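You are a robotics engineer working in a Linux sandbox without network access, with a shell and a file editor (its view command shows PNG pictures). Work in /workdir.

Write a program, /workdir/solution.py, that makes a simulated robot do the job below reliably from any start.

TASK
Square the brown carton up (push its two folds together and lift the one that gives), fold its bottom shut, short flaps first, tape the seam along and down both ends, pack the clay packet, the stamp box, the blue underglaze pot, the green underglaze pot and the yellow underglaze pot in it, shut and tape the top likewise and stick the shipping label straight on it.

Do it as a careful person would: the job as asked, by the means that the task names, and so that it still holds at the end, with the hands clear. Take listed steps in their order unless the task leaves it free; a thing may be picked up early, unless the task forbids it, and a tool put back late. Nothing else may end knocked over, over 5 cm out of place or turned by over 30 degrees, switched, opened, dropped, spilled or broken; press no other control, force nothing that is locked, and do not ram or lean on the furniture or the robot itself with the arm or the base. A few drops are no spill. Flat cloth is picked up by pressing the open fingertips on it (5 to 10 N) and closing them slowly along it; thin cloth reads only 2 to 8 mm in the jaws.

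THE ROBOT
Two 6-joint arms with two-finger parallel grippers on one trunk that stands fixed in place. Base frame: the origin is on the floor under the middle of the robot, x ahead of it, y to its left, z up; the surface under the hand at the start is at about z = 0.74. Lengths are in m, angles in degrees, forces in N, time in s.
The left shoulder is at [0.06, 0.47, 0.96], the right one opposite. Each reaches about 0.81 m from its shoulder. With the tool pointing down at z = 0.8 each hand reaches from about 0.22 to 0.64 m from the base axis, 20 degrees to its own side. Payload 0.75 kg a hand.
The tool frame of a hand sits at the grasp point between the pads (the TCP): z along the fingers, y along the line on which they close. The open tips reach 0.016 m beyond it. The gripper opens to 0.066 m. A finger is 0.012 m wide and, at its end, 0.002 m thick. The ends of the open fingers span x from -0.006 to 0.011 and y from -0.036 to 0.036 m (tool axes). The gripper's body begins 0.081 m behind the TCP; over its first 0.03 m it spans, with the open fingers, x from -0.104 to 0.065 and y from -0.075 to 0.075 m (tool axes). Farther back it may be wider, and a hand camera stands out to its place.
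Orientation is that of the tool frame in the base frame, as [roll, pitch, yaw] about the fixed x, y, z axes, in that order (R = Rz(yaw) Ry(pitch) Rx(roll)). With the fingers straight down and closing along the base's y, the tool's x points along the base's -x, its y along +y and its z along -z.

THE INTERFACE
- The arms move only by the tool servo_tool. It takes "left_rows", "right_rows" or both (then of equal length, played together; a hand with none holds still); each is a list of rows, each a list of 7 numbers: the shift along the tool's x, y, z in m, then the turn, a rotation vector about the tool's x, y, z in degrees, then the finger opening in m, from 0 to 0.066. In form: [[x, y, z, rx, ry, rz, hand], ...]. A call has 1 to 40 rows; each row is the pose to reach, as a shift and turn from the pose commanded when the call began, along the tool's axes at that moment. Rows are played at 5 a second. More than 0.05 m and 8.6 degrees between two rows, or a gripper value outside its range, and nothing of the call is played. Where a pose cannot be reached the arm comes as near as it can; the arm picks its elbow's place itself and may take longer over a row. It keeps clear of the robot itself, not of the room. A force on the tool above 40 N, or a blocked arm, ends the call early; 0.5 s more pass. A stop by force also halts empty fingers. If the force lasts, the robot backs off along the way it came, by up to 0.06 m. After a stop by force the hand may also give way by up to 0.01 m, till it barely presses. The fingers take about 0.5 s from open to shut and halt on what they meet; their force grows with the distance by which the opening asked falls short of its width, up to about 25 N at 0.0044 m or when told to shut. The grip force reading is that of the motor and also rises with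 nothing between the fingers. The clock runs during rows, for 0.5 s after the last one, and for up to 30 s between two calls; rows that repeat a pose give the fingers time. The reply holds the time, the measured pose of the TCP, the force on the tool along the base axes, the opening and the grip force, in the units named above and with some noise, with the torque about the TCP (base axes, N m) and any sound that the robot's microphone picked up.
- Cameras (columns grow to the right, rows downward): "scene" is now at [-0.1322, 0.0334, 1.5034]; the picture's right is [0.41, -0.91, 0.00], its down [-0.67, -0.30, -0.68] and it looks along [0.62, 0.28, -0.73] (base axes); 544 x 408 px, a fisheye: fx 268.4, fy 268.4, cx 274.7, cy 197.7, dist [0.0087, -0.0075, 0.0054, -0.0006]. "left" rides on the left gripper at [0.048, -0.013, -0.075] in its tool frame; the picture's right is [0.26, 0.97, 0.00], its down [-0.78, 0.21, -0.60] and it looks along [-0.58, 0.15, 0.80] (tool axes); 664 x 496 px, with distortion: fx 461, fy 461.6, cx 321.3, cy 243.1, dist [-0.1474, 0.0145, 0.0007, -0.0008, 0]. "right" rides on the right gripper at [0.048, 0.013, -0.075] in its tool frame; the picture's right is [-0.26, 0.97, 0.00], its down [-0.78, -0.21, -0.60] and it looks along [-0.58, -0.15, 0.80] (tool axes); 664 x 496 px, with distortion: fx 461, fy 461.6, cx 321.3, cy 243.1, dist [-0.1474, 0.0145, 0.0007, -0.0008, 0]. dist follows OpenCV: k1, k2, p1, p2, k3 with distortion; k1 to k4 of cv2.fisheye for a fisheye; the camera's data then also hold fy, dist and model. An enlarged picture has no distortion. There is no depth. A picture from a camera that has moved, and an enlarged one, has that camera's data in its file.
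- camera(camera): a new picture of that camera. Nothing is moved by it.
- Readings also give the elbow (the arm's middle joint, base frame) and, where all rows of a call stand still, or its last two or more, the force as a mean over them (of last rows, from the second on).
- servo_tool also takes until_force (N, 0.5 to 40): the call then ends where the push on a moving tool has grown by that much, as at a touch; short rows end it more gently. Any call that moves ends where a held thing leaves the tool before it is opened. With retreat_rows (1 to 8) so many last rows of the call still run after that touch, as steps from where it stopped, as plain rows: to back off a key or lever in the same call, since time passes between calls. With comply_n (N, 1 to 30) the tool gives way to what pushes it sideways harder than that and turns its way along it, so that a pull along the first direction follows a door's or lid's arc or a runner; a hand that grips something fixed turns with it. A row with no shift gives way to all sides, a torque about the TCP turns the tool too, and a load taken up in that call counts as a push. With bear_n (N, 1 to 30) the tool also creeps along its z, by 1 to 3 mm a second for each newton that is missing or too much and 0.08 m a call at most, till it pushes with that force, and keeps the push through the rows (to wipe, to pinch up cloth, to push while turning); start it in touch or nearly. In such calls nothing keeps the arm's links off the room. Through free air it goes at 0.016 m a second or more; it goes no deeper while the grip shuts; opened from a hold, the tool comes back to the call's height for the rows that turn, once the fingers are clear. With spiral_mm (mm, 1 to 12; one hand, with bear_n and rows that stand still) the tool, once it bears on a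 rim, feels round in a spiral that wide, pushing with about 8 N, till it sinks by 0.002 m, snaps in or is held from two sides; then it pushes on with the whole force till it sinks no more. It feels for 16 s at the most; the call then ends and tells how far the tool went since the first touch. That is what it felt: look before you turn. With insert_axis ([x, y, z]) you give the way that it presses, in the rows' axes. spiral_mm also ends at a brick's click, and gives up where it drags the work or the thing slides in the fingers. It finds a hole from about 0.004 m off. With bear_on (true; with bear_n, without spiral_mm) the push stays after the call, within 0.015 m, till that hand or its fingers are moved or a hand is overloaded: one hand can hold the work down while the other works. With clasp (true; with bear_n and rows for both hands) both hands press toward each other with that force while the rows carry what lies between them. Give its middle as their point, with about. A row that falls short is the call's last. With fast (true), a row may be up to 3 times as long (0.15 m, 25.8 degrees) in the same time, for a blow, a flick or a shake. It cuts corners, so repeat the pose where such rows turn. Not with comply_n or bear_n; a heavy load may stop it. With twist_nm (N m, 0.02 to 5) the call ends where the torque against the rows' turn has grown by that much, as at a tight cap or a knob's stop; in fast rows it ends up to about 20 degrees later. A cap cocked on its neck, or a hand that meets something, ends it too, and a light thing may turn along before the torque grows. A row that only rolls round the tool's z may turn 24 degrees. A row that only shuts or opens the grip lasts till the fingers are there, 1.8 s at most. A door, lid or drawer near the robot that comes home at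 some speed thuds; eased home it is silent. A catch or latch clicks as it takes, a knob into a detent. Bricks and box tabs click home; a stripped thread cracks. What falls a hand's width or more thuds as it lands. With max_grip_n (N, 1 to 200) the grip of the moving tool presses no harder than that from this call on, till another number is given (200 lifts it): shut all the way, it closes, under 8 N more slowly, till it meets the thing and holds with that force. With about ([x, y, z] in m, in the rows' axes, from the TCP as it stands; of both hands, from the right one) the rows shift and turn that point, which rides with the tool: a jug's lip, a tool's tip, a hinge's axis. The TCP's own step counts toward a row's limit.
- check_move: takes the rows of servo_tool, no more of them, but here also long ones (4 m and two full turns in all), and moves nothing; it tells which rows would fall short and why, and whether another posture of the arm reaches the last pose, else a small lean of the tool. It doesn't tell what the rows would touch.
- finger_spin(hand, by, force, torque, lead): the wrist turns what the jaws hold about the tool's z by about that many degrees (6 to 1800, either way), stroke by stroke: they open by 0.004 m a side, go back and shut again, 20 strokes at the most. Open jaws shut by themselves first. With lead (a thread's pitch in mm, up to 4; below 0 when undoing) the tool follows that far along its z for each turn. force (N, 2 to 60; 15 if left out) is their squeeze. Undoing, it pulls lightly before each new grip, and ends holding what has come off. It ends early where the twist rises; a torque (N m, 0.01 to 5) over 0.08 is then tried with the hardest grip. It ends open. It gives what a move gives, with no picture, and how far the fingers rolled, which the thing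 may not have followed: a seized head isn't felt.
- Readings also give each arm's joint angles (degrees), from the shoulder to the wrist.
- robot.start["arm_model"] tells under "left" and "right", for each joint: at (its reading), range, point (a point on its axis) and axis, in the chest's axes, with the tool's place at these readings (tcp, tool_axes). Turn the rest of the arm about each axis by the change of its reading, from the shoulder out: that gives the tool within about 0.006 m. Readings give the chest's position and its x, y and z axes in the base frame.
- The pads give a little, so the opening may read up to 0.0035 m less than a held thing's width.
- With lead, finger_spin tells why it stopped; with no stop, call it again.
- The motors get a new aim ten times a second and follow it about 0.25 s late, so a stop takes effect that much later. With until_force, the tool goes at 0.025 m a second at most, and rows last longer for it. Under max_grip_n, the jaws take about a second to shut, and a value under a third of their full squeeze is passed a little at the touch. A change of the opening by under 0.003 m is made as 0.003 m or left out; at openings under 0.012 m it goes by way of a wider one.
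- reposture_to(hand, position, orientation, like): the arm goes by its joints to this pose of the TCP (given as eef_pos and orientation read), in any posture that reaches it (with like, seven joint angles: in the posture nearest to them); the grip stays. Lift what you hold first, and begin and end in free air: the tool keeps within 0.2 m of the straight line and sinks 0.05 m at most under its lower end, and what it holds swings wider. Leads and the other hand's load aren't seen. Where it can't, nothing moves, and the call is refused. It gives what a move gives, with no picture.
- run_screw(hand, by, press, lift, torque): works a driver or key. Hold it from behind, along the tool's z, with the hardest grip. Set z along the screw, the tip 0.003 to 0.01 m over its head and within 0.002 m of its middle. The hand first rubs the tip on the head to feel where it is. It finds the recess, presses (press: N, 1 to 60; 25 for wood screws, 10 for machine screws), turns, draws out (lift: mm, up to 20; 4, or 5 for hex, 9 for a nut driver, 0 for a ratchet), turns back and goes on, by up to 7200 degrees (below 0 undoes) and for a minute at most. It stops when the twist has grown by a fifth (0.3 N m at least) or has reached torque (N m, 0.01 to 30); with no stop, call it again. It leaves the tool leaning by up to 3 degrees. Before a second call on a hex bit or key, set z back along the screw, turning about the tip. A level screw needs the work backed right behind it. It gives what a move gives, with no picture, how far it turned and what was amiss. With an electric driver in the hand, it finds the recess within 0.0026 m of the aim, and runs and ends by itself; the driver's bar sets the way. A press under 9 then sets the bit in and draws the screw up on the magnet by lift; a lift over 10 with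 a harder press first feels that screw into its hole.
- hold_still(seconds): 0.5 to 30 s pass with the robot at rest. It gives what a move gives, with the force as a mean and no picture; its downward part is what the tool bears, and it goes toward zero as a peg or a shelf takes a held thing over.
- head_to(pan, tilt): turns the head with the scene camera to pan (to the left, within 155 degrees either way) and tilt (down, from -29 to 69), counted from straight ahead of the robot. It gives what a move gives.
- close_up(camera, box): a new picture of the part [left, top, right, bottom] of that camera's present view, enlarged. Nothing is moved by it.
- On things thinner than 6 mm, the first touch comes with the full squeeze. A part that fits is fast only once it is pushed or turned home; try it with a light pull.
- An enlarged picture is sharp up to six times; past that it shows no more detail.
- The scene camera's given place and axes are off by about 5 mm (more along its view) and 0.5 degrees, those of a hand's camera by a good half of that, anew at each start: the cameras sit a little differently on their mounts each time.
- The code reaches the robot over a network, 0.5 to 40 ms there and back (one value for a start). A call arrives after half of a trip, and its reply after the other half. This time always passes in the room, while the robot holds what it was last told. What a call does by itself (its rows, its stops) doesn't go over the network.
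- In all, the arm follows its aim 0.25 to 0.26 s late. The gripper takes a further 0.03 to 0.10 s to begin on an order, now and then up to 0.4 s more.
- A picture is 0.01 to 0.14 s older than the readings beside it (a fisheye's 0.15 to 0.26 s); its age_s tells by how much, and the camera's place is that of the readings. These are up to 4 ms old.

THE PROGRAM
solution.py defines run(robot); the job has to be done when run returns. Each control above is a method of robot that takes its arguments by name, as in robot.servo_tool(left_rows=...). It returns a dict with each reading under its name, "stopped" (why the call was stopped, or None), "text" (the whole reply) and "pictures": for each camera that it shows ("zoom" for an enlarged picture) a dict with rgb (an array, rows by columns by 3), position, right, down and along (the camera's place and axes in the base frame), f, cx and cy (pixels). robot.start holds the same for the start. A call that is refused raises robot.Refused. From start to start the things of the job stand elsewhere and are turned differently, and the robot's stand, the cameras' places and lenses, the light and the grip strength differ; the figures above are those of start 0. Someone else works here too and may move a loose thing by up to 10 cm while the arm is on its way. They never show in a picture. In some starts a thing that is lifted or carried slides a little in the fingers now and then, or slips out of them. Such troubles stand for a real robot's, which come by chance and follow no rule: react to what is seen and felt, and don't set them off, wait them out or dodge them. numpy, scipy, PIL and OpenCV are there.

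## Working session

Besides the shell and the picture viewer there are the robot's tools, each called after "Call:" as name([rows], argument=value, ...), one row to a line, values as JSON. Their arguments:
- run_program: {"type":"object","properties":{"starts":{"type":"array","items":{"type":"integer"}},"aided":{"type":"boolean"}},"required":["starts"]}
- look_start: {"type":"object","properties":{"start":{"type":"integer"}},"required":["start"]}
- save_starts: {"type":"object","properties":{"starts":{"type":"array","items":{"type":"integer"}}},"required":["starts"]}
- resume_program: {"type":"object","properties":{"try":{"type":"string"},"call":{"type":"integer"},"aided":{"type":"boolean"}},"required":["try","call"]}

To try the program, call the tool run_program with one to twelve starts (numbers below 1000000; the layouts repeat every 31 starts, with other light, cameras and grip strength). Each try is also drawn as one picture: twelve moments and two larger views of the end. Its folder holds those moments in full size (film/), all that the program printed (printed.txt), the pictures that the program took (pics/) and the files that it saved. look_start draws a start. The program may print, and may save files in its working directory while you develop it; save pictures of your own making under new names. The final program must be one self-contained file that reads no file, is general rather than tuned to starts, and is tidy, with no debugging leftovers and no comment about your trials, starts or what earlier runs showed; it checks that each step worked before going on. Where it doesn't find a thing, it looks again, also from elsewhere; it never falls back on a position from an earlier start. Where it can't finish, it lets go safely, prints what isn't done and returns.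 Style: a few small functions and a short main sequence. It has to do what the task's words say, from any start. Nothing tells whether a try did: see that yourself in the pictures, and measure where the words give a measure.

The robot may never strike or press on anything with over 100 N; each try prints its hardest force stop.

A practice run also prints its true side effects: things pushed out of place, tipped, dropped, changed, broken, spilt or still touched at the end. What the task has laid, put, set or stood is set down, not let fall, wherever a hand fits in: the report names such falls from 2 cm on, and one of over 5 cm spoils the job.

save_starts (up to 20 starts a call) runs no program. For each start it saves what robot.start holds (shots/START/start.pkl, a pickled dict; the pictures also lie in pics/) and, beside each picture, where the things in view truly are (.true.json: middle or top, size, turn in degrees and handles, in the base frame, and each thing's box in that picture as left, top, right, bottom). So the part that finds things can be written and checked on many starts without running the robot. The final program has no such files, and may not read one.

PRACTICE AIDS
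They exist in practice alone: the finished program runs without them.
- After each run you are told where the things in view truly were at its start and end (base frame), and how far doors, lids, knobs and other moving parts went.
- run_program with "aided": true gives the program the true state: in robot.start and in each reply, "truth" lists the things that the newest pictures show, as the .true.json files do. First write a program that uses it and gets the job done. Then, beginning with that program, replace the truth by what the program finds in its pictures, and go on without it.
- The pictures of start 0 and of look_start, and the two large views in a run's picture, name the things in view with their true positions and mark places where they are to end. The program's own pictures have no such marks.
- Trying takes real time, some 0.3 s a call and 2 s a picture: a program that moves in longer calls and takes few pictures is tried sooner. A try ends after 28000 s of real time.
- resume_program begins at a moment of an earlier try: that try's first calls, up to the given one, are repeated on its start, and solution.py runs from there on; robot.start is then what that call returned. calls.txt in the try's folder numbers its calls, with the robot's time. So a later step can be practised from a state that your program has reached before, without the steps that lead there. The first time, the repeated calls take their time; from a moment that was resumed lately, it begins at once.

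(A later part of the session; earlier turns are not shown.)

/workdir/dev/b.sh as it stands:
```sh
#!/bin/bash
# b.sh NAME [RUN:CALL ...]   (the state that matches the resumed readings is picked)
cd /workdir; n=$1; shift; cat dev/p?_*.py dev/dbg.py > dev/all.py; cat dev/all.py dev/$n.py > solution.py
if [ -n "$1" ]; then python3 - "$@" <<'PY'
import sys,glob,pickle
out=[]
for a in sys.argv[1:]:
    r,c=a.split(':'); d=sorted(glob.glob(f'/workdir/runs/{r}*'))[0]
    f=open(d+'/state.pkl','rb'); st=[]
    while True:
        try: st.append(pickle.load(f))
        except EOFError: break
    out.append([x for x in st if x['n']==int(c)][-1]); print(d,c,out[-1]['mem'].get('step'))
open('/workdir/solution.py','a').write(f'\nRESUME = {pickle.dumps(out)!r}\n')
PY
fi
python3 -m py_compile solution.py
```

```bash
cd /workdir && cat dev/p1_sight.py
```

```text
# ---------------------------------------------------------------- fitting shapes to pictures

# Points on a thing's edges, the edges' directions, the two faces that meet there, and points on its faces.
Shape = namedtuple('Shape', 'points tangents faces body')
# Where a thing stands, how it is turned, and how well its shape fits there (0 to 1).
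Place = namedtuple('Place', 'p yaw score', defaults=(1,))


def line(a, b, count, face=Z, other=None):
    points = a + (b - a) * (np.arange(count)[:, None] + 0.5) / count
    return Shape(points, np.tile(unit(b - a), (count, 1)), np.tile([face, face if other is None else other], (count, 1, 1)), np.zeros((0, 3)))


def joined(*shapes):
    return Shape(*map(np.concatenate, zip(*shapes)))


def outline(corners, count):
    """A level polygon, seen from above."""
    shape = joined(*(line(a, b, count) for a, b in zip(corners, np.roll(corners, -1, axis=0))))
    middle = np.mean(corners, axis=0)
    return shape._replace(body=np.concatenate([middle + (shape.points[::2] - middle) * k for k in (0.5, 0.85)]))


def oblong(length, width, z, centre=ZERO):
    return np.array([centre + (length * i / 2, width * j / 2, z) for i, j in ((1, 1), (-1, 1), (-1, -1), (1, -1))])


def disc(radius, centre):
    return outline(np.array([centre + heading(a) * radius for a in range(0, 360, 12)]), 1)


def walls(length, width, height, count):
    """The feet and the upright edges of a box on the table."""
    feet, out = oblong(length, width, TABLE), (Y, -X, -Y, X)
    shape = joined(*(line(feet[i], feet[(i + 1) % 4], count, out[i]) for i in range(4)),
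                   *(line(feet[i], feet[i] + Z * height, count, out[i], out[i - 1]) for i in range(4)))
    return shape._replace(body=shape.points[:4 * count] * (0.8, 0.8, 1) + Z * height * 0.4)


def cuboid(length, width, height, count=6):
    return joined(outline(oblong(length, width, TABLE + height), count), walls(length, width, height, count // 2))


def hue_mask(picture, hues, saturations, values=(0.15, 2)):
    h, s, v = cv2.split(cv2.cvtColor(smooth(picture), cv2.COLOR_RGB2HSV))
    return (abs(wrap(h - np.mean(hues))) <= np.ptp(hues) / 2) & (s >= saturations[0]) & (s <= saturations[1]) & (v > values[0]) & (v < values[1])


def smooth(picture):
    return cv2.GaussianBlur(picture['rgb'].astype(np.float32) / 255, (0, 0), 0.8)


def coloured(picture, colour):
    """The mask of one of the COLOURS. The green of the pot is told from the table's by how much purer it is."""
    mask = hue_mask(picture, *COLOURS[colour])
    if colour == 'green':
        purity = np.log(smooth(picture)[..., 1] + 0.05) - np.log(smooth(picture)[..., 0] + 0.05)
        table = coloured(picture, 'table')
        mask &= purity > 0.13 + (np.median(purity[table]) if table.mean() > 0.18 else 0.1)
    return mask


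COLOURS = {'table': ((58, 175), (0.07, 0.45)), 'card': ((26, 44), (0.33, 0.75)), 'taped card': ((15, 46), (0.3, 1), (0.03, 2)),
           'orange': ((16, 38), (0.55, 1), (0.3, 2)),
           'red': ((-12, 13), (0.5, 1)), 'yellow': ((45, 66), (0.33, 1), (0.35, 2)), 'green': ((105, 170), (0.22, 1)),
           'blue': ((205, 250), (0.3, 1), (0.25, 2)), 'white': ((0, 360), (0, 0.09), (0.58, 2)), 'pale': ((0, 360), (0, 0.22), (0.6, 2))}


def sampled(picture, image, points):
    """The image's values at these points of space; zero outside it."""
    pixels = project(picture, points).astype(np.float32).reshape(-1, points.shape[-2], 2)
    parts = [cv2.remap(image, part, None, cv2.INTER_LINEAR) for part in np.array_split(pixels, len(pixels) // 30000 + 1)]
    return np.concatenate(parts).reshape(points.shape[:-1] + image.shape[2:])


def placed(vectors, yaws):
    c, s = (f(yaws).reshape((-1,) + (1,) * (vectors.ndim - 1)) for f in (cos, sin))
    x, y, z = np.moveaxis(vectors, -1, 0)
    return np.stack([c * x - s * y, s * x + c * y, z + 0 * c], axis=-1)


def contrast(picture, image, points, tangents, gap):
    """How much the two sides of each edge differ (0 to 1); what is hidden or out of view counts as undecided."""
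    across = np.cross(tangents, points - picture['position'])
    across *= gap / np.linalg.norm(across, axis=-1, keepdims=True)
    a, b = (sampled(picture, image, points + side) for side in (across, -across))
    step = np.linalg.norm(a - b, axis=-1)
    return np.where(np.minimum(a[..., 0], b[..., 0]) <= 0, 0.35, step / (step + 12))


def features(picture, colour, hide_robot=True):
    """Lightness (below zero on the robot), two axes of colour and the mask of the colour looked for."""
    mask = cv2.GaussianBlur(coloured(picture, colour).astype(np.float32), (0, 0), 0.8)
    lab = cv2.cvtColor(smooth(picture), cv2.COLOR_RGB2Lab)
    robot = ((lab[..., 0] < 36) & (np.linalg.norm(lab[..., 1:], axis=-1) < 4.5) & hide_robot & (colour != 'white')).astype(np.uint8)
    robot = cv2.morphologyEx(robot, cv2.MORPH_OPEN, np.ones((4, 4)))
    if picture['position'][2] > 1.4:
        cv2.fillPoly(robot, [project(picture, outline(PLATE * (0.5, 1, 1) + X * PLATE[0, 0] / 2, 12).points).astype(np.int32)], 1)
    lab[cv2.dilate(robot, np.ones((5, 5))) > 0, 0] = -1000
    return np.dstack([lab * np.float32([0.6, 1, 1]), mask * 15])


def rate(picture, image, shape, poses, gap):
    shift = (poses * (1, 1, 0))[:, None]
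    points, tangents, faces, body = (placed(part, poses[:, 2]) for part in shape)
    seen = np.einsum('knfi,kni->knf', faces, picture['position'] - points - shift).max(axis=-1) > 0
    edges = np.sum(contrast(picture, image, points + shift, tangents, gap) * seen, axis=1) / seen.sum(axis=1)
    return 0.75 * edges + 0.25 * sampled(picture, image, body + shift)[..., 3].mean(axis=1) / 15


def fit(picture, shape, colour, guesses, span, turn):
    """The Place at which the shape fits best, within span and turn of one of the guesses."""
    image, radius = features(picture, colour), np.linalg.norm(shape.points[:, :2], axis=1).max()
    gap = np.clip(radius / 12, 0.003, 0.008)
    step = vec(gap, gap, np.degrees(gap / radius) * (turn > 0)) * 1.3

    def around(poses, counts):
        grid = np.stack(np.meshgrid(*(np.arange(-n, n + 1) for n in counts)), axis=-1).reshape(-1, 3)
        return (poses[:, None] + grid * step).reshape(-1, 3)

    poses = around(np.array([(*g.p[:2], g.yaw) for g in guesses]), np.round(vec(span, span, turn) / np.maximum(step, 1e-9)))
    pixel = norm(guesses[0].p - picture['position']) / picture['f']
    for keep in (30, 12, 5, 2, 1):
        scores = np.concatenate([rate(picture, image, shape, part, max(gap, 1.2 * pixel)) for part in np.array_split(poses, len(poses) // 1500 + 1)])
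        best = poses[np.argsort(-scores)[:keep]]
        step, gap = step / 2, max(gap / 2, 0.001)
        poses = np.unique(around(best, (1, 1, int(turn > 0))).round(6), axis=0)
    return Place(level(best[0], TABLE), best[0, 2], scores.max())


def blobs(picture, colour, z, least, most=1):
    """Places on the level z of the patches of that colour and size (m2), the largest first."""
    _, _, stats, middles = cv2.connectedComponentsWithStats(coloured(picture, colour).astype(np.uint8))
    points = on_level(picture, middles, z)
    areas = stats[:, cv2.CC_STAT_AREA] * np.sum((points - picture['position']) ** 2, axis=1) / picture['f'] ** 2
    return [Place(points[i], 0) for i in np.argsort(-areas) if i and least < areas[i] < most]


# ---------------------------------------------------------------- the head's camera

# The robot's own base plate, on which the camera's place and colour cast are checked.
PLATE = oblong(0.4184, 1.2008, 0.8364, vec(-0.03, 0, 0))


def calibration(picture):
    """The shift, the turn and the colour gains that make the plate in the picture look as it is."""
    points, tangents, _, _ = joined(*(line(PLATE[i], PLATE[(i + 1) % 4], n) for i, n in enumerate((25, 40, 25, 60))))
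    image = cv2.cvtColor(smooth(picture), cv2.COLOR_RGB2Lab)
    out, offsets, arms = np.cross(tangents, Z), np.linspace(-0.025, 0.025, 101), points - picture['position']
    profiles = np.mean([sampled(picture, image, (points + tangents * along)[:, None] + out[:, None] * offsets[:, None])
                        for along in np.linspace(-0.012, 0.012, 9)], axis=0)
    profiles = cv2.GaussianBlur(profiles, (9, 1), 2)
    steps = np.linalg.norm(profiles[:, 4:] - profiles[:, :-4], axis=-1)
    peaks = (steps[:, 1:-1] > 1.3) & (steps[:, 1:-1] >= steps[:, 2:]) & (steps[:, 1:-1] >= steps[:, :-2])
    misses = offsets[3:-3][peaks.argmax(axis=1)]
    normals = np.cross(tangents, arms)
    normals /= np.sum(normals * out, axis=1, keepdims=True)
    rows = np.hstack([normals * 0.005, np.cross(arms, normals) * np.radians(0.5)])
    good = (profiles[..., 0].min(axis=1) > 0) & peaks.any(axis=1)
    error = least_squares(lambda e: np.r_[(rows @ e + misses)[good] / 0.001, e * 0.7], np.zeros(6), loss='cauchy').x
    grey = np.median(sampled(picture, smooth(picture), outline(oblong(0.14, 0.5, 0.833, X * 0.1), 12).body[None])[0], axis=0)
    return error[:3] * 0.005, turned(error[3:] * 0.5), np.float32(grey.mean() / grey)


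def corrected(picture, shift=ZERO, turn=np.eye(3), gains=1):
    glare = np.clip((picture['rgb'].astype(np.float32) - 215) / 40, 0, 1)
    rgb = np.minimum(picture['rgb'] * (gains + (np.maximum(gains, 1) - gains) * glare), 255)
    return dict(picture, rgb=rgb, position=picture['position'] + shift,
                **{axis: turn @ picture[axis] for axis in ('right', 'down', 'along')})


# ---------------------------------------------------------------- finding the things

LENGTH, WIDTH, HEIGHT, FLAP, BOARD = 0.22, 0.15, 0.104, 0.075, 0.0035
BOTTOM_UP, TOP_UP = TABLE + 0.187, TABLE + 0.111

# The lying carton: the middle of its lowest wall, the way from its left fold to its right one, and how far it is open.
Tube = namedtuple('Tube', 'p yaw angle')
# The upright carton: the middle of its upper rim, and the ways of its long walls (to the left) and of its short walls (ahead).
# The flaps' angles count inward from upright: the far one, the right one, the near one and the left one.
Box = namedtuple('Box', 'top t s flaps', defaults=(None,))


def box_at(top, degrees, skew=0):
    return Box(top, heading(degrees), heading(degrees - 90 + skew))


FLAT = outline(oblong(0.376, 0.259, TABLE + 0.009), 14)
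LABEL_LEVEL = TABLE + 0.075
LABEL = outline(oblong(0.114, 0.076, LABEL_LEVEL), 10)
# The gun's axes: x from where its handle is gripped to its nose, z up as it lies on its side.
HANDLE, HUB, ROLLER = vec(-0.047, 0, 0), vec(0.077, 0.026, 0), vec(0.183, -0.033, 0)
GUN = joined(disc(0.054, Z * 0.793)._replace(body=np.zeros((0, 3))), disc(0.0375, Z * 0.796), outline(oblong(0.13, 0.021, 0.784, HANDLE - HUB), 10))
HELD_GUN = joined(*(disc(radius, centre + Z * z)._replace(body=np.zeros((0, 3))) for radius, centre, z in ((0.054, HUB, 0.024), (0.012, ROLLER, 0.025))),
                  disc(0.0375, HUB + Z * 0.027), line(ROLLER + vec(0.012, 0, -0.024), ROLLER + vec(0.012, 0, 0.024), 12))

# The width is what the jaws take, at the height grasp.
Kind = namedtuple('Kind', 'width length height grasp weight colour shape')
Good = namedtuple('Good', 'p yaw score kind')


def packet(width, length, height, weight, colour):
    return Kind(width, length, height, 0.031, weight, colour, cuboid(width, length, height))


def standing_pot(colour):
    return Kind(0.042, 0.042, 0.046, 0.038, 0.8, colour, disc(0.021, Z * (TABLE + 0.046)))


def lying_pot(colour):
    """Its sides at the height of its axis, and the rims of its ends."""
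    ends = [Z * (TABLE + 0.021) + Y * y for y in (-0.023, 0.023)]
    rim = [(X * cos(a) + Z * sin(a)) * 0.021 for a in range(0, 361, 30)]
    shape = joined(*(line(ends[0] + rim[k], ends[1] + rim[k], 8) for k in (0, 6)),
                   *(line(end + a, end + b, 1, unit(a + b), Y * np.sign(end[1])) for end in ends for a, b in zip(rim, rim[1:])))
    return Kind(0.042, 0.046, 0.042, 0.03, 0.8, colour, shape._replace(body=np.array([end * (1, 0.88, 1) + point for end in ends for point in rim[1:6]])))


GOODS = {'stamp box': [packet(0.05, 0.075, 0.032, 0.6, 'orange')], 'clay packet': [packet(0.052, 0.085, 0.038, 3, 'pale')],
         **{colour + ' pot': [standing_pot(colour), lying_pot(colour)] for colour in ('yellow', 'blue', 'green')}}


def from_above(picture, colour, xs, ys):
    """The mask of a colour on a grid of the table's level."""
    return sampled(picture, coloured(picture, colour).astype(np.float32), np.stack(np.broadcast_arrays(xs[:, None], ys, TABLE), axis=-1)) > 0.5


def find_table(picture):
    """The near edge and the left edge of the work table."""
    xs, ys = np.arange(0.2, 0.7, 0.004), np.arange(-0.5, 0.6, 0.004)
    green = from_above(picture, 'table', xs, ys)
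    near = xs[np.argmax(green[:, ys < 0.22].mean(axis=1) > 0.2)]
    return near, ys[green[(xs > near) & (xs < near + 0.3)].mean(axis=0) > 0.3].max(initial=0)


def best_fit(picture, shape, colour, guesses, span, turn, least=0.45):
    place = fit(picture, shape, colour, guesses[:5], span, turn) if guesses else None
    return place if place and place.score > least else None


def find_flat(picture, near, left):
    xs, ys = np.arange(near, near + 0.42, 0.005), np.arange(-0.65, left, 0.005)
    i, j = np.nonzero(from_above(picture, 'card', xs, ys))
    guesses = [Place(vec(np.median(xs[i]), np.median(ys[j]), TABLE), -70)] if len(i) > 1000 else []
    return best_fit(picture, FLAT, 'card', guesses, 0.06, 90)


def find_label(picture):
    guesses = [g for g in blobs(picture, 'white', LABEL_LEVEL, 0.002, 0.012) if 0.4 < g.p[0] < 0.8 and -0.15 < g.p[1] < 0.4]
    return best_fit(picture, LABEL, 'white', guesses, 0.03, 50, 0.55)


def paper(picture):
    """The picture with the label all white, print and all, and the rest dark."""
    pale = hue_mask(picture, (0, 360), (0, 0.2), (0.5, 2)) & ~hue_mask(picture, (80, 175), (0.09, 1))
    mask = (pale | coloured(picture, 'red')).astype(np.uint8)
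    size = int(0.012 * picture['f'])
    mask = cv2.morphologyEx(mask, cv2.MORPH_CLOSE, cv2.getStructuringElement(cv2.MORPH_ELLIPSE, (size, size)))
    return dict(picture, rgb=np.dstack([mask * 200 + 50] * 3))


def find_held_label(picture, corner, yaw):
    """The near right corner of the label that hangs from the left hand."""
    at, droop = Z * corner[2], sloped(X, 36)
    shape = joined(line(at, at + Y * 0.03, 12), line(at, at + droop * 0.025, 6))
    shape = shape._replace(body=np.array([at + droop * a + Y * b for a, b in product((0.003, 0.012), (0.003, 0.012, 0.024))]))
    return best_fit(paper(picture), shape, 'white', [Place(corner, yaw)], 0.024, 20, 0.62)


def find_gun(picture):
    guesses = [g for g in blobs(picture, 'red', 0.796, 0.0015) if g.p[1] < -0.25]
    place = best_fit(picture, GUN, 'red', guesses, 0.015, 70)
    return place and place._replace(p=level(place.p - rot(Z, place.yaw) @ HUB, TABLE + 0.029))


def is_round(kind):
    return kind.width == kind.length


def fit_good(picture, kinds, guesses, span, expected=None):
    """The one of these kinds that fits best; the expected one is turned much as the guess says."""
    found = []
    for kind in kinds:
        turn, least = (0, 0.55) if is_round(kind) else (10 if kind is expected else 90, 0.4)
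        place = best_fit(picture, kind.shape, kind.colour, guesses, span, turn, least)
        found += [Good(*place, kind)] if place else []
    return max(found, key=lambda good: good.score, default=None)


def find_good(picture, kinds, allowed):
    """Where one of the goods is, among the points that are allowed."""
    orange, colour = kinds[0].colour == 'orange', kinds[0].colour.replace('pale', 'white')
    guesses = [g for g in blobs(picture, colour, TABLE + 0.03, 0.0002 if orange else 0.0003, 0.008) if allowed(g.p)]
    return fit_good(picture, kinds, guesses, 0.04 if orange else 0.02)


def carton_faces(foot, t, s, up, height, flaps):
    """A corner and two sides of each wall and each upper flap, for many cartons at once. A flap's angle counts inward."""
    corners = [foot + t * i * (LENGTH + BOARD) / 2 + s * j * (WIDTH + BOARD) / 2 for i, j in ((1, 1), (-1, 1), (-1, -1), (1, -1), (1, 1))]
    faces = []
    for k, (a, b) in enumerate(zip(corners, corners[1:])):
        rise, angle = up * (height - 0.004 * (k % 2)), flaps[:, k:k + 1]
        inward = np.cross(b - a, up) / norm((b - a)[0])
        faces += [(a, b - a, rise), (a + rise + (up * np.maximum(sin(angle), 0) + inward * np.maximum(-sin(angle), 0) / 2) * BOARD, b - a, FLAP * (up * cos(angle) + inward * sin(angle)))]
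    return np.array([np.broadcast_arrays(*face) for face in faces], np.float32).transpose(2, 0, 1, 3)


def standing(z, numbers):
    """The numbers are x, y, the seam's heading, the skew and the four flaps' angles."""
    box = box_at(numbers[:, :2] @ [X, Y] + Z * TABLE, numbers[:, 2:3], numbers[:, 3:4])
    return carton_faces(*box[:3], Z, z - TABLE, numbers[:, 4:])


def lying(numbers):
    """The numbers are those of a Tube."""
    yaw, angle = numbers[:, 2:3], numbers[:, 3:4]
    s, up = heading(yaw) * cos(angle) + Z * sin(angle), heading(yaw - 90)
    foot = numbers[:, :2] @ [X, Y] + Z * (TABLE + 0.006) + s * WIDTH / 2 - up * 0.131
    return carton_faces(foot, heading(yaw), s, up, BOTTOM_UP - TABLE, 0 * numbers)


def in_view(picture, faces, points):
    sides = np.concatenate([faces[:, :, 1:], np.cross(faces[:, :, 1:2], faces[:, :, 2:])], axis=2)
    eye, seen = ((p - faces[:, :, :1]) @ np.linalg.inv(sides) for p in (np.float32(picture['position']), points[:, None]))
    share = eye[..., 2:] / (eye[..., 2:] - seen[..., 2:] + 1e-9)
    across, along, _ = np.moveaxis(abs(eye + (seen - eye) * share - 0.5), -1, 0)
    return ~np.any((share[..., 0] < 0.992) & (across < 0.51) & (along < 0.51), axis=1)


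def edge_fit(picture, image, faces, gap):
    """How much better than chance the edges in view show in the picture. A hinge counts as far as its flap is bent."""
    steps = (np.arange(8) + 0.5) / 8
    marks = np.float32([(1, *pair) for step in steps for pair in ((step, 0), (step, 1), (0, step), (1, step))])
    points = (marks @ faces).reshape(len(faces), -1, 3)
    tangents = (np.tile(np.float32([Y, Y, Z, Z]), (len(steps), 1)) @ faces).reshape(points.shape)
    weights = np.tile([(1, 0, 0.5, 0.5), (1, 1, 0.5, 0.5)], (len(faces), 4, len(steps)))
    weights[:, 1::2, ::4] = np.linalg.norm(np.cross(faces[:, 1::2, 2], unit(faces[0, 0, 2])), axis=-1)[..., None] / FLAP
    weights = weights.reshape(len(faces), -1) * in_view(picture, faces, points)
    return np.mean((contrast(picture, image, points, tangents, gap) - 0.35) * weights, axis=1) * 2


def outline_fit(picture, image, faces):
    """How much more card than other things the faces cover in the picture, as a share of the carton's size."""
    gain = cv2.resize((image[..., 3] / 7.5 - 1) * (image[..., 0] > 0), None, fx=0.25, fy=0.25, interpolation=cv2.INTER_AREA)
    corners = project(picture, np.array([(1, 0, 0), (1, 1, 0), (1, 1, 1), (1, 0, 1)]) @ faces)
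    gains = []
    for quads in np.int32(corners.reshape(len(faces), -1, 4, 2) * 4 - 6):
        cover = np.zeros(gain.shape, np.uint8)
        for quad in quads:
            cv2.fillConvexPoly(cover, quad, 1, shift=4)
        gains.append(gain[cover > 0].sum())
    return np.array(gains) / (0.25 * 0.25 * picture['f'] / norm(faces[0, 0, 0] - picture['position'])) ** 2


def refined(score, guess, spread):
    """The numbers, about spread from the guess, at which score(many numbers, gap) is highest, as the gap across the edges narrows."""
    random, middle, scatter = np.random.default_rng(0), np.zeros(len(guess)), np.eye(len(guess)) * 4
    for gap in np.geomspace(0.009, 0.0018, 22):
        tries = random.multivariate_normal(middle, scatter, 240)
        best = tries[np.argsort(0.005 * np.log1p(tries ** 2).sum(axis=1) - score(guess + tries * spread, gap))[:24]]
        scatter = 0.5 * scatter + 0.5 * (best - middle).T @ (best - middle) / len(best)
        middle = best.mean(axis=0)
    return guess + middle * spread


def fit_carton(picture, faces_of, guess, spread):
    """The numbers at which faces_of(numbers) is most like the picture, and how well its edges show there."""
    image = features(picture, 'taped card')

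    def score(numbers, gap):
        faces = faces_of(numbers)
        return edge_fit(picture, image, faces, gap) + outline_fit(picture, image, faces) * gap * 50

    numbers = refined(score, guess, spread)
    return numbers, edge_fit(picture, image, faces_of(numbers[None]), 0.0018)[0]


def fit_held(picture, shape, colour, origin, axes, pivot, spread):
    """The origin and the axes of a thing in the hand, which may have slid and turned about pivot, and how well its shape fits."""
    image = features(picture, colour, False)

    def moved(numbers, points):
        return (points - pivot) @ (axes @ turned(numbers[:, 3:])).transpose(0, 2, 1) + origin + (pivot + numbers[:, None, :3]) @ axes.T

    def score(numbers, gap):
        points = moved(numbers, shape.points)
        edges = contrast(picture, image, points, moved(numbers, shape.points + shape.tangents) - points, gap * 0.7)
        return 0.75 * edges.mean(axis=1) + 0.25 * sampled(picture, image, moved(numbers, shape.body))[..., 3].mean(axis=1) / 15

    best = refined(score, np.zeros(6), spread)[None]
    return moved(best, ZERO[None])[0, 0], axes @ turned(best[0, 3:]), score(best, 0.0018)[0]


def find_held_gun(picture, origin, axes, grip):
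    """Its origin and its axes, if it hangs about as expected."""
    seen, turn, score = fit_held(picture, HELD_GUN, 'red', origin, axes, grip, vec(0.002, 0.002, 0.003, 2, 6, 1))
    log('   gun score', round(score, 2), mm(seen + turn @ ROLLER - origin - axes @ ROLLER))
    return (seen, turn) if score > 0.52 and norm(seen - origin + (turn - axes) @ ROLLER) < 0.05 else None


def patch_shift(picture, image, inner, outer):
    """The level shift at which the image is full at the inner points and empty at the outer ones, or None."""
    steps = np.arange(-0.05, 0.0505, 0.001)
    shifts = (steps[:, None, None] * X + steps[:, None] * Y).reshape(-1, 1, 3)
    full, empty = (sampled(picture, image, shifts + np.reshape(points, (-1, 3))).mean(axis=1) for points in (inner, outer))
    scores = full - empty - np.linalg.norm(shifts[:, 0], axis=1) * 2
    log('   patch score', round(scores.max(), 2))
    return shifts[scores.argmax(), 0] if scores.max() > 0.35 else None


SPOKES = np.array([heading(a) for a in range(0, 360, 20)])


def roller_shift(picture, guess, axes):
    """How far the gun's roller is from the guess, going by its black end."""
    dark, spokes = np.clip((0.337 - smooth(picture).max(axis=-1)) * 6, 0, 1), SPOKES @ axes.T
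    end = guess + np.outer(np.where(spokes @ (guess - picture['position']) > 0, 0.028, 0.024), axes @ Z)
    return patch_shift(picture, dark, [end + spokes * 0.005, end + spokes * 0.01], end + spokes * 0.015)


def hub_shift(picture, guess, axes):
    """The same, going by the hub, which is redder than the tape round it."""
    hue, saturation, _ = cv2.split(cv2.cvtColor(smooth(picture), cv2.COLOR_RGB2HSV))
    red = np.clip((29 - abs(wrap(hue))) / 9, 0, 1) * (saturation > 0.4)
    hub, spokes = guess + axes @ (HUB - ROLLER + Z * 0.027), SPOKES @ axes.T
    return patch_shift(picture, red, [hub + spokes * 0.018, hub + spokes * 0.032], hub + spokes * 0.046)


def tape_shows(picture, box):
    """Whether the seam and its line down the near wall differ in colour from the card beside them."""
    lab = cv2.cvtColor(smooth(picture), cv2.COLOR_RGB2Lab)

    def differences(points):
        on, beside = (sampled(picture, lab, points[:, None] + np.outer(offsets, box.s)).mean(axis=1) for offsets in ((-0.012, 0, 0.012), (-0.045, 0.045)))
        return np.linalg.norm(on - beside, axis=1)

    seam = differences(box.top + np.outer(np.linspace(-0.09, 0.09, 10), box.t))
    wall = differences(box.top + box.t * (LENGTH / 2 + BOARD) - np.outer((0.012, 0.02, 0.028, 0.036), Z))
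    log('   shows', ii(seam), ii(wall))
    return np.mean(seam > 6) > 0.75 and wall.min() > 8


def find_tube(picture, guess, spread):
    for scale in (1, 6):
        numbers, score = fit_carton(picture, lying, vec(*guess.p[:2], *guess[1:]), np.maximum(spread, vec(0.005, 0.005, 2, 4) * (scale - 1)))
        if score > 0.045:
            return Tube(level(numbers, TABLE), *numbers[2:])


def find_box(picture, guess):
    """The carton as it is expected; where that fits badly, with its flaps at other angles or farther off."""
    z, best, highest = guess.top[2], None, 0.04
    for spread in (vec(0.012, 0.012, 5, 5, *[8] * 4), vec(0.012, 0.012, 5, 5, *[30] * 4), vec(0.04, 0.04, 14, 8, *[15] * 4)):
        numbers, score = fit_carton(picture, partial(standing, z), vec(*guess.top[:2], azimuth(guess.t), 0, *guess.flaps), spread)
        log('   score', round(score, 3), ii(numbers[4:]))
        if score > highest:
            best, highest = box_at(level(numbers, z), *numbers[2:4])._replace(flaps=numbers[4:]), score + 0.003
        if highest > 0.075:
            break
    return best


# A thing on the table that hands and carton are to stay clear of; its length lies along yaw.
Block = namedtuple('Block', 'p yaw length width height')


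def clearance(points, blocks):
    """The least distance of the points from the blocks; below zero inside."""
    least = 1
    for block in blocks:
        q = abs((np.reshape(points, (-1, 3)) - level(block.p, TABLE)) @ rot(Z, block.yaw)) - (block.length / 2, block.width / 2, block.height)
        least = min(least, np.min(np.linalg.norm(np.maximum(q, 0), axis=1) + np.minimum(q.max(axis=1), 0)))
    return least


class Bench:
    """What has been seen of the table and the things on it."""

    def __init__(self, bot):
        self.bot, self.goods, self.tube, self.box = bot, {}, None, None
        bot.rest(*bot.arms)
        bot.look()
        self.near, self.left = find_table(bot.scene)
        self.see_label()
        self.gun_home = self.see_gun()
        self.see_flat()
        picture = bot.zoom(vec(self.near + 0.2, self.left - 0.22, TABLE), 0.34)
        for name in GOODS:
            self.goods[name] = self.seek(picture, name) or self.see_good(name)

    def see_label(self):
        self.label = self.bot.find('label', find_label, vec(self.near + 0.33, self.left - 0.18, LABEL_LEVEL), 0.22, [self.bot.left])
        return self.label

    def see_gun(self):
        self.gun = self.bot.find('tape gun', find_gun, vec(self.near + 0.23, self.left - 0.84, TABLE), 0.3, [self.bot.right])
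        return self.gun

    def see_flat(self):
        self.flat = self.bot.find('carton', lambda picture: find_flat(picture, self.near, self.left),
                                  vec(self.near + 0.19, self.left - 0.5, TABLE), 0.38, self.bot.arms)
        return self.flat

    def see_tube(self, spread):
        self.bot.rest(*self.bot.arms)
        self.tube = self.bot.find('carton', lambda picture: find_tube(picture, self.tube, spread), self.tube.p + heading(self.tube.yaw) * 0.05, 0.28)
        return self.tube

    def see_box(self, long, short, free=None):
        """Look at the upright carton, whose flaps should stand at these angles; the free arms (else both) make way."""
        self.bot.rest(*(self.bot.arms if free is None else free))
        far, near = np.broadcast_to(long, 2)
        guess = self.box._replace(flaps=(far, short, near, short))
        self.box = self.bot.find('carton', lambda picture: find_box(picture, guess), guess.top - Z * 0.05, 0.24)
        return self.box

    def station(self, z):
        """Where the carton is shut and taped."""
        return box_at(vec(max(0.39, self.near + 0.09), -0.09, z), 138)

    def packing_place(self):
        x = max(0.36, self.near + 0.05)
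        return box_at(vec(x, 0.06 + (x - 0.36) / 2, TOP_UP), 90)

    def seek(self, picture, name):
        last = self.goods.get(name)

        def allowed(p):
            on_table = 0.2 < p[0] < self.near + 0.43 and -0.35 < p[1] < self.left
            return (on_table or (last and norm((p - last.p)[:2]) < 0.14)) and clearance(level(p, TABLE), self.blocks(name)[1:]) > 0.005 and norm(p - level(self.feeder().p, p[2])) > 0.055
        return find_good(picture, GOODS[name] if last else GOODS[name][:1], allowed)

    def see_good(self, name, free=()):
        last = self.goods.get(name)
        point, radius = (last.p, 0.2) if last else (vec(self.near + 0.2, self.left - 0.3, TABLE), 0.4)
        self.goods[name] = self.bot.find(name, lambda picture: self.seek(picture, name), point, radius, free)
        return self.goods[name]

    def feeder(self):
        return Block(self.label.p + heading(self.label.yaw) * 0.014, self.label.yaw, 0.145, 0.12, 0.078)

    def blocks(self, but=None):
        """The feeder, the part of the next table that is in use, and the goods."""
        in_use = [Block(vec(self.near + x + 0.3, self.left + y + 0.3, 0), 0, 0.6, 0.6, height) for x, y, height in ((0.13, 0.245, 0.1), (0.195, 0.16, 0.08))]
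        return [self.feeder(), *in_use] + [Block(good.p, good.yaw, *good.kind[:3]) for name, good in self.goods.items() if name != but]
```

```bash
cd /workdir && cat dev/p2_moves.py dev/full.py dev/dbg.py dev/f.sh
```

```text
# ---------------------------------------------------------------- moving the upright carton

# The clasp: its turn from the seam, and how far the fingertips are from the carton's middle and below its top.
SLANT, CLASP_REACH, CLASP_DEPTH = 34.7, 0.107, 0.066


def along_short_flaps(bot, box, angle, radius, opening, lift=0):
    """Each hand along a short flap that leans outward by angle, the flap between its jaws."""
    ways = {}
    for arm in bot.arms:
        along = Z * cos(angle) + np.cross(Z, box.s) * arm.sign * sin(angle)
        R = frame(-along, x=-box.s)
        ways[arm] = arm.touch(box.top - Z * 0.004 + box.t * arm.sign * LENGTH / 2 + along * radius + R @ Z * TIP, R, opening, Z * lift)
    return ways


def only(arms, ways):
    return {arm: ways[arm] for arm in arms}


def pinch_short_flaps(bot, arms, box, angle):
    bot.swing(only(arms, along_short_flaps(bot, box, angle, 0.14, OPEN)))
    bot.fly(only(arms, along_short_flaps(bot, box, angle, 0.055, OPEN)), 0.1)
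    bot.move({arm: [Way(grip=grip) for grip in (0.045, 0.03, 0.02, 0.012, 0, 0, 0)] for arm in arms})


def bend_short_flaps(bot, box, start, end):
    bot.move(together([along_short_flaps(bot, box, angle, 0.055, 0) for angle in np.linspace(start, end, 6)]), 0.06)


def carry(bot, box, goal, angle, lift=0.5):
    """Move the carton, and shear it, by its pinched short flaps."""
    turns = [wrap(azimuth(b) - azimuth(a)) for a, b in zip(box[1:3], goal[1:3])]
    path = [Box(box.top + (goal.top - box.top) * k + Z * 0.003, rot(Z, turns[0] * k) @ box.t, rot(Z, turns[1] * k) @ box.s) for k in np.linspace(0, 1, 7)]
    bot.move(together([along_short_flaps(bot, at, angle, 0.055, 0, lift) for at in path] + [along_short_flaps(bot, goal, angle, 0.055, 0)]), 0.06)


def let_go_of_short_flaps(bot, arms, box, angle):
    bot.move(only(arms, together([along_short_flaps(bot, box, angle, radius, opening)
                                  for radius, opening in ((0.055, 0.02), (0.055, 0.04), (0.055, 0.06), (0.14, 0.06))])), 0.1)


def skew(box):
    """By how much the short walls are turned from square."""
    return wrap(azimuth(box.s) - azimuth(box.t) + 90)


def near_to(box, goal, slack=1):
    return max(norm(box.top - goal.top) / 0.02, abs(wrap(azimuth(box.t) - azimuth(goal.t))) / 4, abs(skew(box)) / 6.5) < slack


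def bring_to(bot, bench, goal, long, short=0):
    """Stand the open carton at goal."""
    for _ in range(4):
        if near_to(bench.see_box(long, short), goal):
            return
        pinch_short_flaps(bot, bot.arms, bench.box, -short)
        carry(bot, bench.box, goal, -short, 0.5 if bench.goods else 2)
        let_go_of_short_flaps(bot, bot.arms, goal, -short)
        bench.box = goal
    raise Failure('the carton cannot be moved into place')


def clasp(bot, centre, direction, roll, force=0, gap=0.0, tilt=6):
    """The open jaws astride two opposite corners; at roll 0 the cameras are up, at -180 down."""
    ways = {}
    for arm in bot.arms:
        out = heading(direction) * arm.sign
        R = rot(np.cross(out, Z), tilt) @ rot(heading(direction), roll) @ frame(-out, x=Z)
        ways[arm] = at_tip(centre + out * (CLASP_REACH + gap), R, OPEN, -out * force, across=-0.006)
    return ways


def take_by_corners(bot, bench, force):
    for _ in range(3):
        box = bench.see_box(bench.box.flaps[::2], 90)
        centre, direction = box.top - Z * CLASP_DEPTH, azimuth(box.t) - SLANT
        bot.swing(clasp(bot, centre + Z * 0.08, direction, 12, 0, 0.075))
        bot.fly(clasp(bot, centre, direction, 12, 0, 0.055))
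        bot.move(together([clasp(bot, centre, direction, 12, 0, 0.012), clasp(bot, centre, direction, 12, force)]), 0.04)
        log('   clasp', round(norm(bot.left.tip() - bot.right.tip()) - 2 * CLASP_REACH, 3), *bot.arms); bot.angles()
        if norm(bot.left.tip() - bot.right.tip()) < 2 * CLASP_REACH + 0.018:
            return centre, direction
        unclasp(bot, centre, direction, 12)
    raise Failure('the carton cannot be clasped')


def unclasp(bot, centre, direction, roll):
    bot.fly(together([clasp(bot, centre + Z * up, direction, roll, 0, gap, tilt) for up, gap, tilt in ((0, 0, 6), (0.01, 0.055, 6), (0.12, 0.075, 30))]), 0.1)


def slide_to(bot, bench, goal):
    """Put the half-shut carton back by its corners if it has strayed from goal."""
    for _ in range(3):
        if near_to(bench.box, goal, 2):
            return
        start, first = take_by_corners(bot, bench, 3)
        end, last = goal.top - Z * CLASP_DEPTH, azimuth(goal.t) - SLANT
        bot.move(together([clasp(bot, start + (end - start) * k, first + (last - first) * k, 12, 3) for k in np.linspace(0, 1, 5)]), 0.05)
        unclasp(bot, end, last, 12)
        bench.box = goal._replace(flaps=bench.box.flaps)
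        bench.see_box(bench.box.flaps[::2], 92)
    raise Failure('the carton cannot be slid into place')


def turn_over(bot, bench):
    """Clasp the carton by two corners, lift it, roll it over and set it on its bottom."""
    centre, direction = take_by_corners(bot, bench, 8)
    air = vec(max(0.35, bench.near + 0.04), -0.04, 0.99)
    end = level(air, TABLE + CLASP_DEPTH + 0.008)
    bot.move(together([clasp(bot, *pose, 15) for pose in ((centre, direction, 12), (centre + Z * 0.04, direction, 12), (air, 100, 12), (air, 100, -78), (air, 100, -168), (end + Z * 0.03, 100, -168))]))
    log('   turned', *bot.arms); bot.angles()
    bot.move(clasp(bot, end, 100, -168, 15), 0.04)
    log('   set', *bot.arms); bot.angles()
    unclasp(bot, end, 100, -168)
    bench.box = box_at(level(air, TOP_UP), 70)
STEPS=[('clear',clear_the_table),('open',open_carton),('stand',stand_up),('bring',lambda b,B:bring_to(b,B,B.station(BOTTOM_UP),0)),
 ('spread',lambda b,B:(spread_long_flaps(b,B.box),bring_to(b,B,B.station(BOTTOM_UP),-15))),('short',shut_short_flaps),('long',seal),('flip',turn_over),('flare',flare),('pack',pack_all),
 ('back',bring_back),('short2',shut_short_flaps),('long2',seal),('label',stick_label)]
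def main(b):
    b.quiet=True; B=b.bench=b.bench or Bench(b); names=[n for n,_ in STEPS]
    if b.mem.get('step','').startswith('tape'):
        log('## tape'); log('   strip ok',tape(b,B)); B.see_box(90,90); b.mem['step']='label' if b.mem['step']=='tape2' else 'flip'
        if LAST=='=': return
    for n,f in STEPS[names.index(FIRST or b.mem.get('step','clear')):names.index(b.mem['step'] if LAST=='=' else LAST or names[-1])+1]:
        b.mem['step']=n; log('##',n,b.n); f(b,B)

# ---- DEV ONLY
import builtins, json, pickle
np.set_printoptions(precision=4, suppress=True, linewidth=200)
LOG = None
RESUME = None
CHECK = 0
def log(*a):
    global LOG
    if LOG is None: LOG = open('log.txt', 'w')
    builtins.print(*a, file=LOG, flush=True)
def where():
    import traceback; return '>'.join(f.name for f in traceback.extract_stack() if 'solution' in f.filename and f.name not in('run','main','play','move','call','where','<lambda>','<genexpr>'))
def mm(v): return ','.join(str(int(round(x * 1000))) for x in v)
def ii(v): return ','.join(str(int(round(x))) for x in v)
Arm.__str__ = lambda s: f"{s.side[0].upper()} p{mm(s.p)} e{mm(s.p-s.goal.p)} r{ii(rotvec(s.R@s.goal.R.T))} f{ii(s.force)} w{s.width*1000:.0f} q{ii(s.q)} |"
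_Robot = Robot
class Robot(_Robot):
    tag = bench = None
    def snap(s, cam='scene'): return s.call('camera', camera=cam)['pictures'][cam]
    def __init__(s, api):
        s.n = 0; s.last = api.start; s.quiet = False; s.mem = {}; s.heard = []
        if RESUME:
            s.api = api; r0 = api.start if 'left_eef_pos' in api.start else api.hold_still(seconds=.5); st = min(pickle.loads(RESUME), key=lambda st: sum(norm(st[k]['p'] - r0[k + '_eef_pos']) for k in ('left', 'right'))); s.n = st['n'] + (r0 is not api.start); s.mem = st['mem']
            s.left, s.right = Arm.__new__(Arm), Arm.__new__(Arm); s.arms = (s.left, s.right)
            for a, k in zip(s.arms, ('left', 'right')): a.hold(0, ZERO, ZERO); a.__dict__.update(st[k]); a.goal = Way(*a.goal); a.goal_q = a.q
            s.scene = dict(st['scene'], rgb=np.zeros((408, 544, 3), np.uint8)); s.correction = st.get('correction', (ZERO, np.eye(3), np.ones(3, np.float32)))
            if st.get('bench'):
                s.bench = Bench.__new__(Bench); s.bench.__dict__.update(dict(tube=None, box=None)); s.bench.__dict__.update({k: ({'tube': Tube, 'box': Box}.get(k, Place)(*v) if isinstance(v, tuple) else {n: Good(*p[:3], GOODS[n][p[3] if len(p) > 3 else 0]) for n, p in v.items()} if isinstance(v, dict) else v) for k, v in st['bench'].items()}, bot=s)
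                s.bench.__dict__.setdefault('gun_home', s.bench.gun)
        else: super().__init__(api)
        s.sf = open('state.pkl', 'wb'); s.tf = open('truth.pkl', 'wb')
    def save(s):
        st = dict(n=s.n, mem=s.mem, scene={k: v for k, v in (s.scene or {}).items() if k != 'rgb'}, correction=s.correction, bench=s.bench and {k: (tuple(v) if isinstance(v, tuple) else {n: (*p[:3], int(p.kind is not GOODS[n][0])) for n, p in v.items()} if isinstance(v, dict) else v) for k, v in s.bench.__dict__.items() if k != 'bot'}, **{a.side: dict(a.__dict__, goal=tuple(a.goal)) for a in s.arms})
        pickle.dump(st, s.sf); s.sf.flush()
    def call(s, name, **kw):
        if name == 'servo_tool' and CHECK:
            t = s.api.check_move(**{k: v for k, v in kw.items() if k.endswith('rows')})['text']
            if 'short' in t.replace('no row falls short','') or CHECK>1: log('   ? ', s.n + 1, where(), t[:400].replace('\n',' '))
        s.save(); s.n += 1
        r = s.last = super().call(name, **kw)
        if name in ('camera', 'close_up'):
            for k, p in r['pictures'].items(): pickle.dump(dict(n=s.n, cam=k, tag=s.tag, truth=r.get('truth'), pic=dict(p, rgb=cv2.imencode('.png', p['rgb'])[1]), correction=s.correction, arms=[(a.p, a.R, a.width, a.q) for a in s.arms]), s.tf); s.tf.flush()
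        if name == 'servo_tool':
            extra = [l for l in r['text'].split('\n') if l and not l.startswith(('t:', 'left', 'right', 'chest', 'head', 'stops so far', 'truth'))]
            if extra: log('   !', s.n, where(), *[e[:300] for e in extra])
        return r
    def play(s, steps, options):
        for a in steps[0]:
            q = a.goal_q
            for i, st in enumerate(steps):
                q2 = a.solve(st[a].p, st[a].R, q)
                if q2 is None: log('   ! no IK', s.n + 1, a.side, i, mm(st[a].p), 'd', round(norm(st[a].p - st[a].R @ Z * HAND - a.shoulder), 3), where()); break
                if np.abs(q2 - q).max() > 40: log('   ! jump', s.n + 1, a.side, i, ii(q), ii(q2))
                q = q2
        ok = super().play(steps, options)
        if not s.quiet or ok: log(s.n, *steps[0])
        return ok
    def truth(s):
        t = s.last.get('truth') or []
        return {x['name']: x for x in t}
    def angles(s):
        T = s.truth()
        log('   T', ' '.join(sorted(''.join(w[0] for w in k.split()[2:4]) + '=' + str(round(t['now'])) for k, t in T.items() if 'now' in t)), *[(mm(t.get('centre', t.get('top'))), t.get('yaw'), t.get('tilt')) for k, t in T.items() if k in ('brown carton', 'brown carton inside')])
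    def st(s, box, k=''):
        T = s.truth(); B = lambda p: mm([(np.array(p) - box.top) @ a for a in (box.t, box.s, Z)])
        log(k, *[n[0] + ':' + B(T['brown carton ' + n + ' wall']['centre']) for n in ('left', 'right') if 'brown carton ' + n + ' wall' in T], *[a.side[0].upper() + B(a.tip()) + ' e' + mm(a.p - a.goal.p) for a in s.arms],
            ' '.join(sorted(''.join(w[0] for w in k.split()[2:4]) + '=' + str(round(t['now'])) for k, t in T.items() if 'now' in t and 'back wall' not in k and 'right wall' not in k)))
    def gun(s):
        t = s.truth().get('red tape gun'); log('   G', t and {k: v for k, v in t.items() if k in ('centre', 'yaw', 'tilt', 'handles', 'foot_top_z')})
    def parts(s, word='carton'):
        for k, t in s.truth().items():
            if word in k: log('   P', k, *[t[x] for x in ('centre', 'top', 'size', 'yaw', 'tilt', 'now', 'foot_top_z') if x in t])
def rep(b,box,k=''):
    R=b.right; g=b.truth().get('red tape gun'); T=b.truth()
    ang=' '.join(sorted(''.join(w[0] for w in n.split()[2:4])+'='+str(round(t['now'])) for n,t in T.items() if 'now' in t and 'back wall' not in n and 'right wall' not in n))
    B=lambda p:mm([(np.array(p)-box.top)@a for a in(box.t,box.s,Z)])
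    if not g: return log(k,'no gun',ang)
    h=np.array(g['handles'][0]); d=unit(np.array(g['centre'])-h); G0=R.R@GUN_GRIP.R.T; gz=unit(np.cross(d,G0[:,1])); gx=cos(11)*d-sin(11)*np.cross(gz,d); gy=np.cross(gz,gx)
    e=d@R.R; log(k,'pv',round(54-np.degrees(np.arctan2(e[0],e[2]))),round(np.degrees(np.arcsin(e[1]))+11),'true',B(h+gx*.235+gy*ROLLER[1]),'be',round(np.degrees(np.arctan2(-gx[2],-gx@box.t))),'ln',round(np.degrees(np.arcsin(gx@box.s))),'f',ii([R.force@a for a in(box.t,box.s,Z)]),*[n[0]+':'+B(T['brown carton '+n+' wall']['centre']) for n in('left',) if 'brown carton '+n+' wall' in T],*[x for x in ang.split() if 5<int(x[3:])<87])
def loadpic(f):
    p = json.load(open(f[:-4] + '.json')); p['rgb'] = cv2.imread(f)[..., ::-1].copy()
    for k in ('position', 'right', 'down', 'along'): p[k] = np.array(p[k])
    return p
def run(api):
    b = Robot(api)
    try: main(b)
    except Failure as e:
        import traceback; log('FAILURE', e, [(f.name, f.lineno) for f in traceback.extract_tb(e.__traceback__)][1:])
    finally: b.save()
def true_goods(b):
    b.snap(); out={}
    for k,t in b.truth().items():
        n=k.replace(' underglaze','')
        if n in GOODS: out[n]=Place(np.array(t['centre']),t['yaw'] if 'pot' not in n else 90)
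    return out
def true_box(b,z=None,near=110):
    b.snap(); T=b.truth(); C=lambda n:T.get('brown carton'+n) and np.array(T['brown carton'+n]['centre'])
    f,k,l,r=C(''),C(' back wall'),C(' left wall'),C(' right wall')
    if f is not None and k is not None: c=(f+k)/2; az=azimuth(f-k)+90
    elif l is not None and r is not None: c=(l+r)/2; az=azimuth(l-r)
    else: log('   no walls',[n for n in T if 'carton' in n]); return Box(*b.mem['box'])
    box=box_at(level(c,z or c[2]+.052),near+wrap(az-near,180)); b.mem['box']=tuple(box); log('   box',mm(box.top),round(azimuth(box.t),1),'c',mm(c),*([round(azimuth(l-r)%180,1)] if l is not None and r is not None else [])); return box
def true_roller(b,box):
    b.snap(); R=b.right; g=b.truth().get('red tape gun')
    h=np.array(g['handles'][0]); d=unit(np.array(g['centre'])-h); G0=R.R@GUN_GRIP.R.T; gz=unit(np.cross(d,G0[:,1])); gx=cos(11)*d-sin(11)*np.cross(gz,d); gy=np.cross(gz,gx)
    return (h+gx*.235+gy*ROLLER[1]-box.top)@np.column_stack([box.t,box.s,Z])

def _tube(b):
    T=b.truth(); t=T.get('brown carton'); a=[(x['now'] if 'back' not in k else 180-x['now']) for k,x in T.items() if k.endswith('wall') and 'now' in x]
    return t and a and Tube(level(t['centre'],TABLE),t['yaw'],a[0])
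def _box(T,guess):
    C=lambda n:T.get('brown carton'+n) and np.array(T['brown carton'+n]['centre']); y=(T.get('brown carton') or T.get('brown carton inside') or {}).get('yaw')
    a=[(x['now'] if 'back' not in k else 180-x['now']) for k,x in T.items() if k.endswith('wall') and 'now' in x]
    if y is None or not a: return None
    up=1 if guess.top[2]>.9 else -1; u=heading(y); n=heading(y+90*up); v=heading(y+a[0]*up)
    cs=[c+d for c,d in((C(''),v*.075+n*.00175),(C(' back wall'),-v*.075-n*.00175),(C(' left wall'),u*.1117),(C(' right wall'),-u*.1117)) if c is not None]
    A=lambda v,near:v*np.sign(v@near)
    return Box(level(np.mean(cs,axis=0),guess.top[2]),A(u,guess.t),A(v,guess.s))
def see_tube(s,*a,f=Bench.see_tube):
    b=s.bot; b.tag=('tube',tuple(s.tube))
    try: x=f(s,*a)
    finally: b.tag=None
    t=_tube(b); log(b.n,'tube',mm(x.p),ii(x[1:]),*(['err',mm((x.p-t.p)[:2]),ii([x.yaw-t.yaw,x.angle-t.angle])] if t else [])); return x
def see_box(s,long,short,*a,f=Bench.see_box,**k):
    b=s.bot; L=np.broadcast_to(long,2); b.tag=('box',tuple(s.box._replace(flaps=(L[0],short,L[1],short))))
    try: x=f(s,long,short,*a,**k)
    finally: b.tag=None
    t=_box(b.truth(),x); log(b.n,'box',mm(x.top),round(azimuth(x.t)),'skew',round(skew(x)),*(['err',mm((x.top-t.top)[:2]),ii([azimuth(x.t)-azimuth(t.t),skew(x)-skew(t)])] if t else []),ii(x.flaps),flapstr(b)); return x
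def flapstr(b): return ' '.join(sorted(''.join(w[0] for w in k.split()[2:4])+'='+str(round(t['now'])) for k,t in b.truth().items() if 'now' in t and 'wall' not in k and abs(t['now'])>2))
Bench.see_tube=see_tube; Bench.see_box=see_box
def far_view(b,box):
    R=b.right; w=R.touch(box.top-box.t*.21+Z*.02,frame(sloped(box.t,80),x=-box.t),OPEN,ZERO)
    b.swing({R:R.touch(w.p+Z*.09,w.R,OPEN,ZERO)}); b.fly({R:w}); b.snap('right'); b.rest(*b.arms); b.zoom(box.top-Z*.04,.17)
def lab(b):
    t=b.truth().get('shipping label'); L=b.left
    log('   L',t and (mm(t['centre']),t['yaw'],t.get('tilt'),t.get('foot_top_z'),'tool',mm((np.array(t['centre'])-L.tip())@L.R)),'tip',mm(L.tip()),'e',mm(L.p-L.goal.p),'w',round(L.width*1e4))
#!/bin/bash
# f.sh LAST|- [FIRST|-] [RUN:CALL ...] : build the full sequence; LAST '=' runs only the resumed step
cd /workdir; l=$1; f=$2; shift; shift; dev/b.sh full "$@"; printf "\nFIRST='%s'; LAST='%s'\n" "${f/-/}" "${l/-/}" >> solution.py
```

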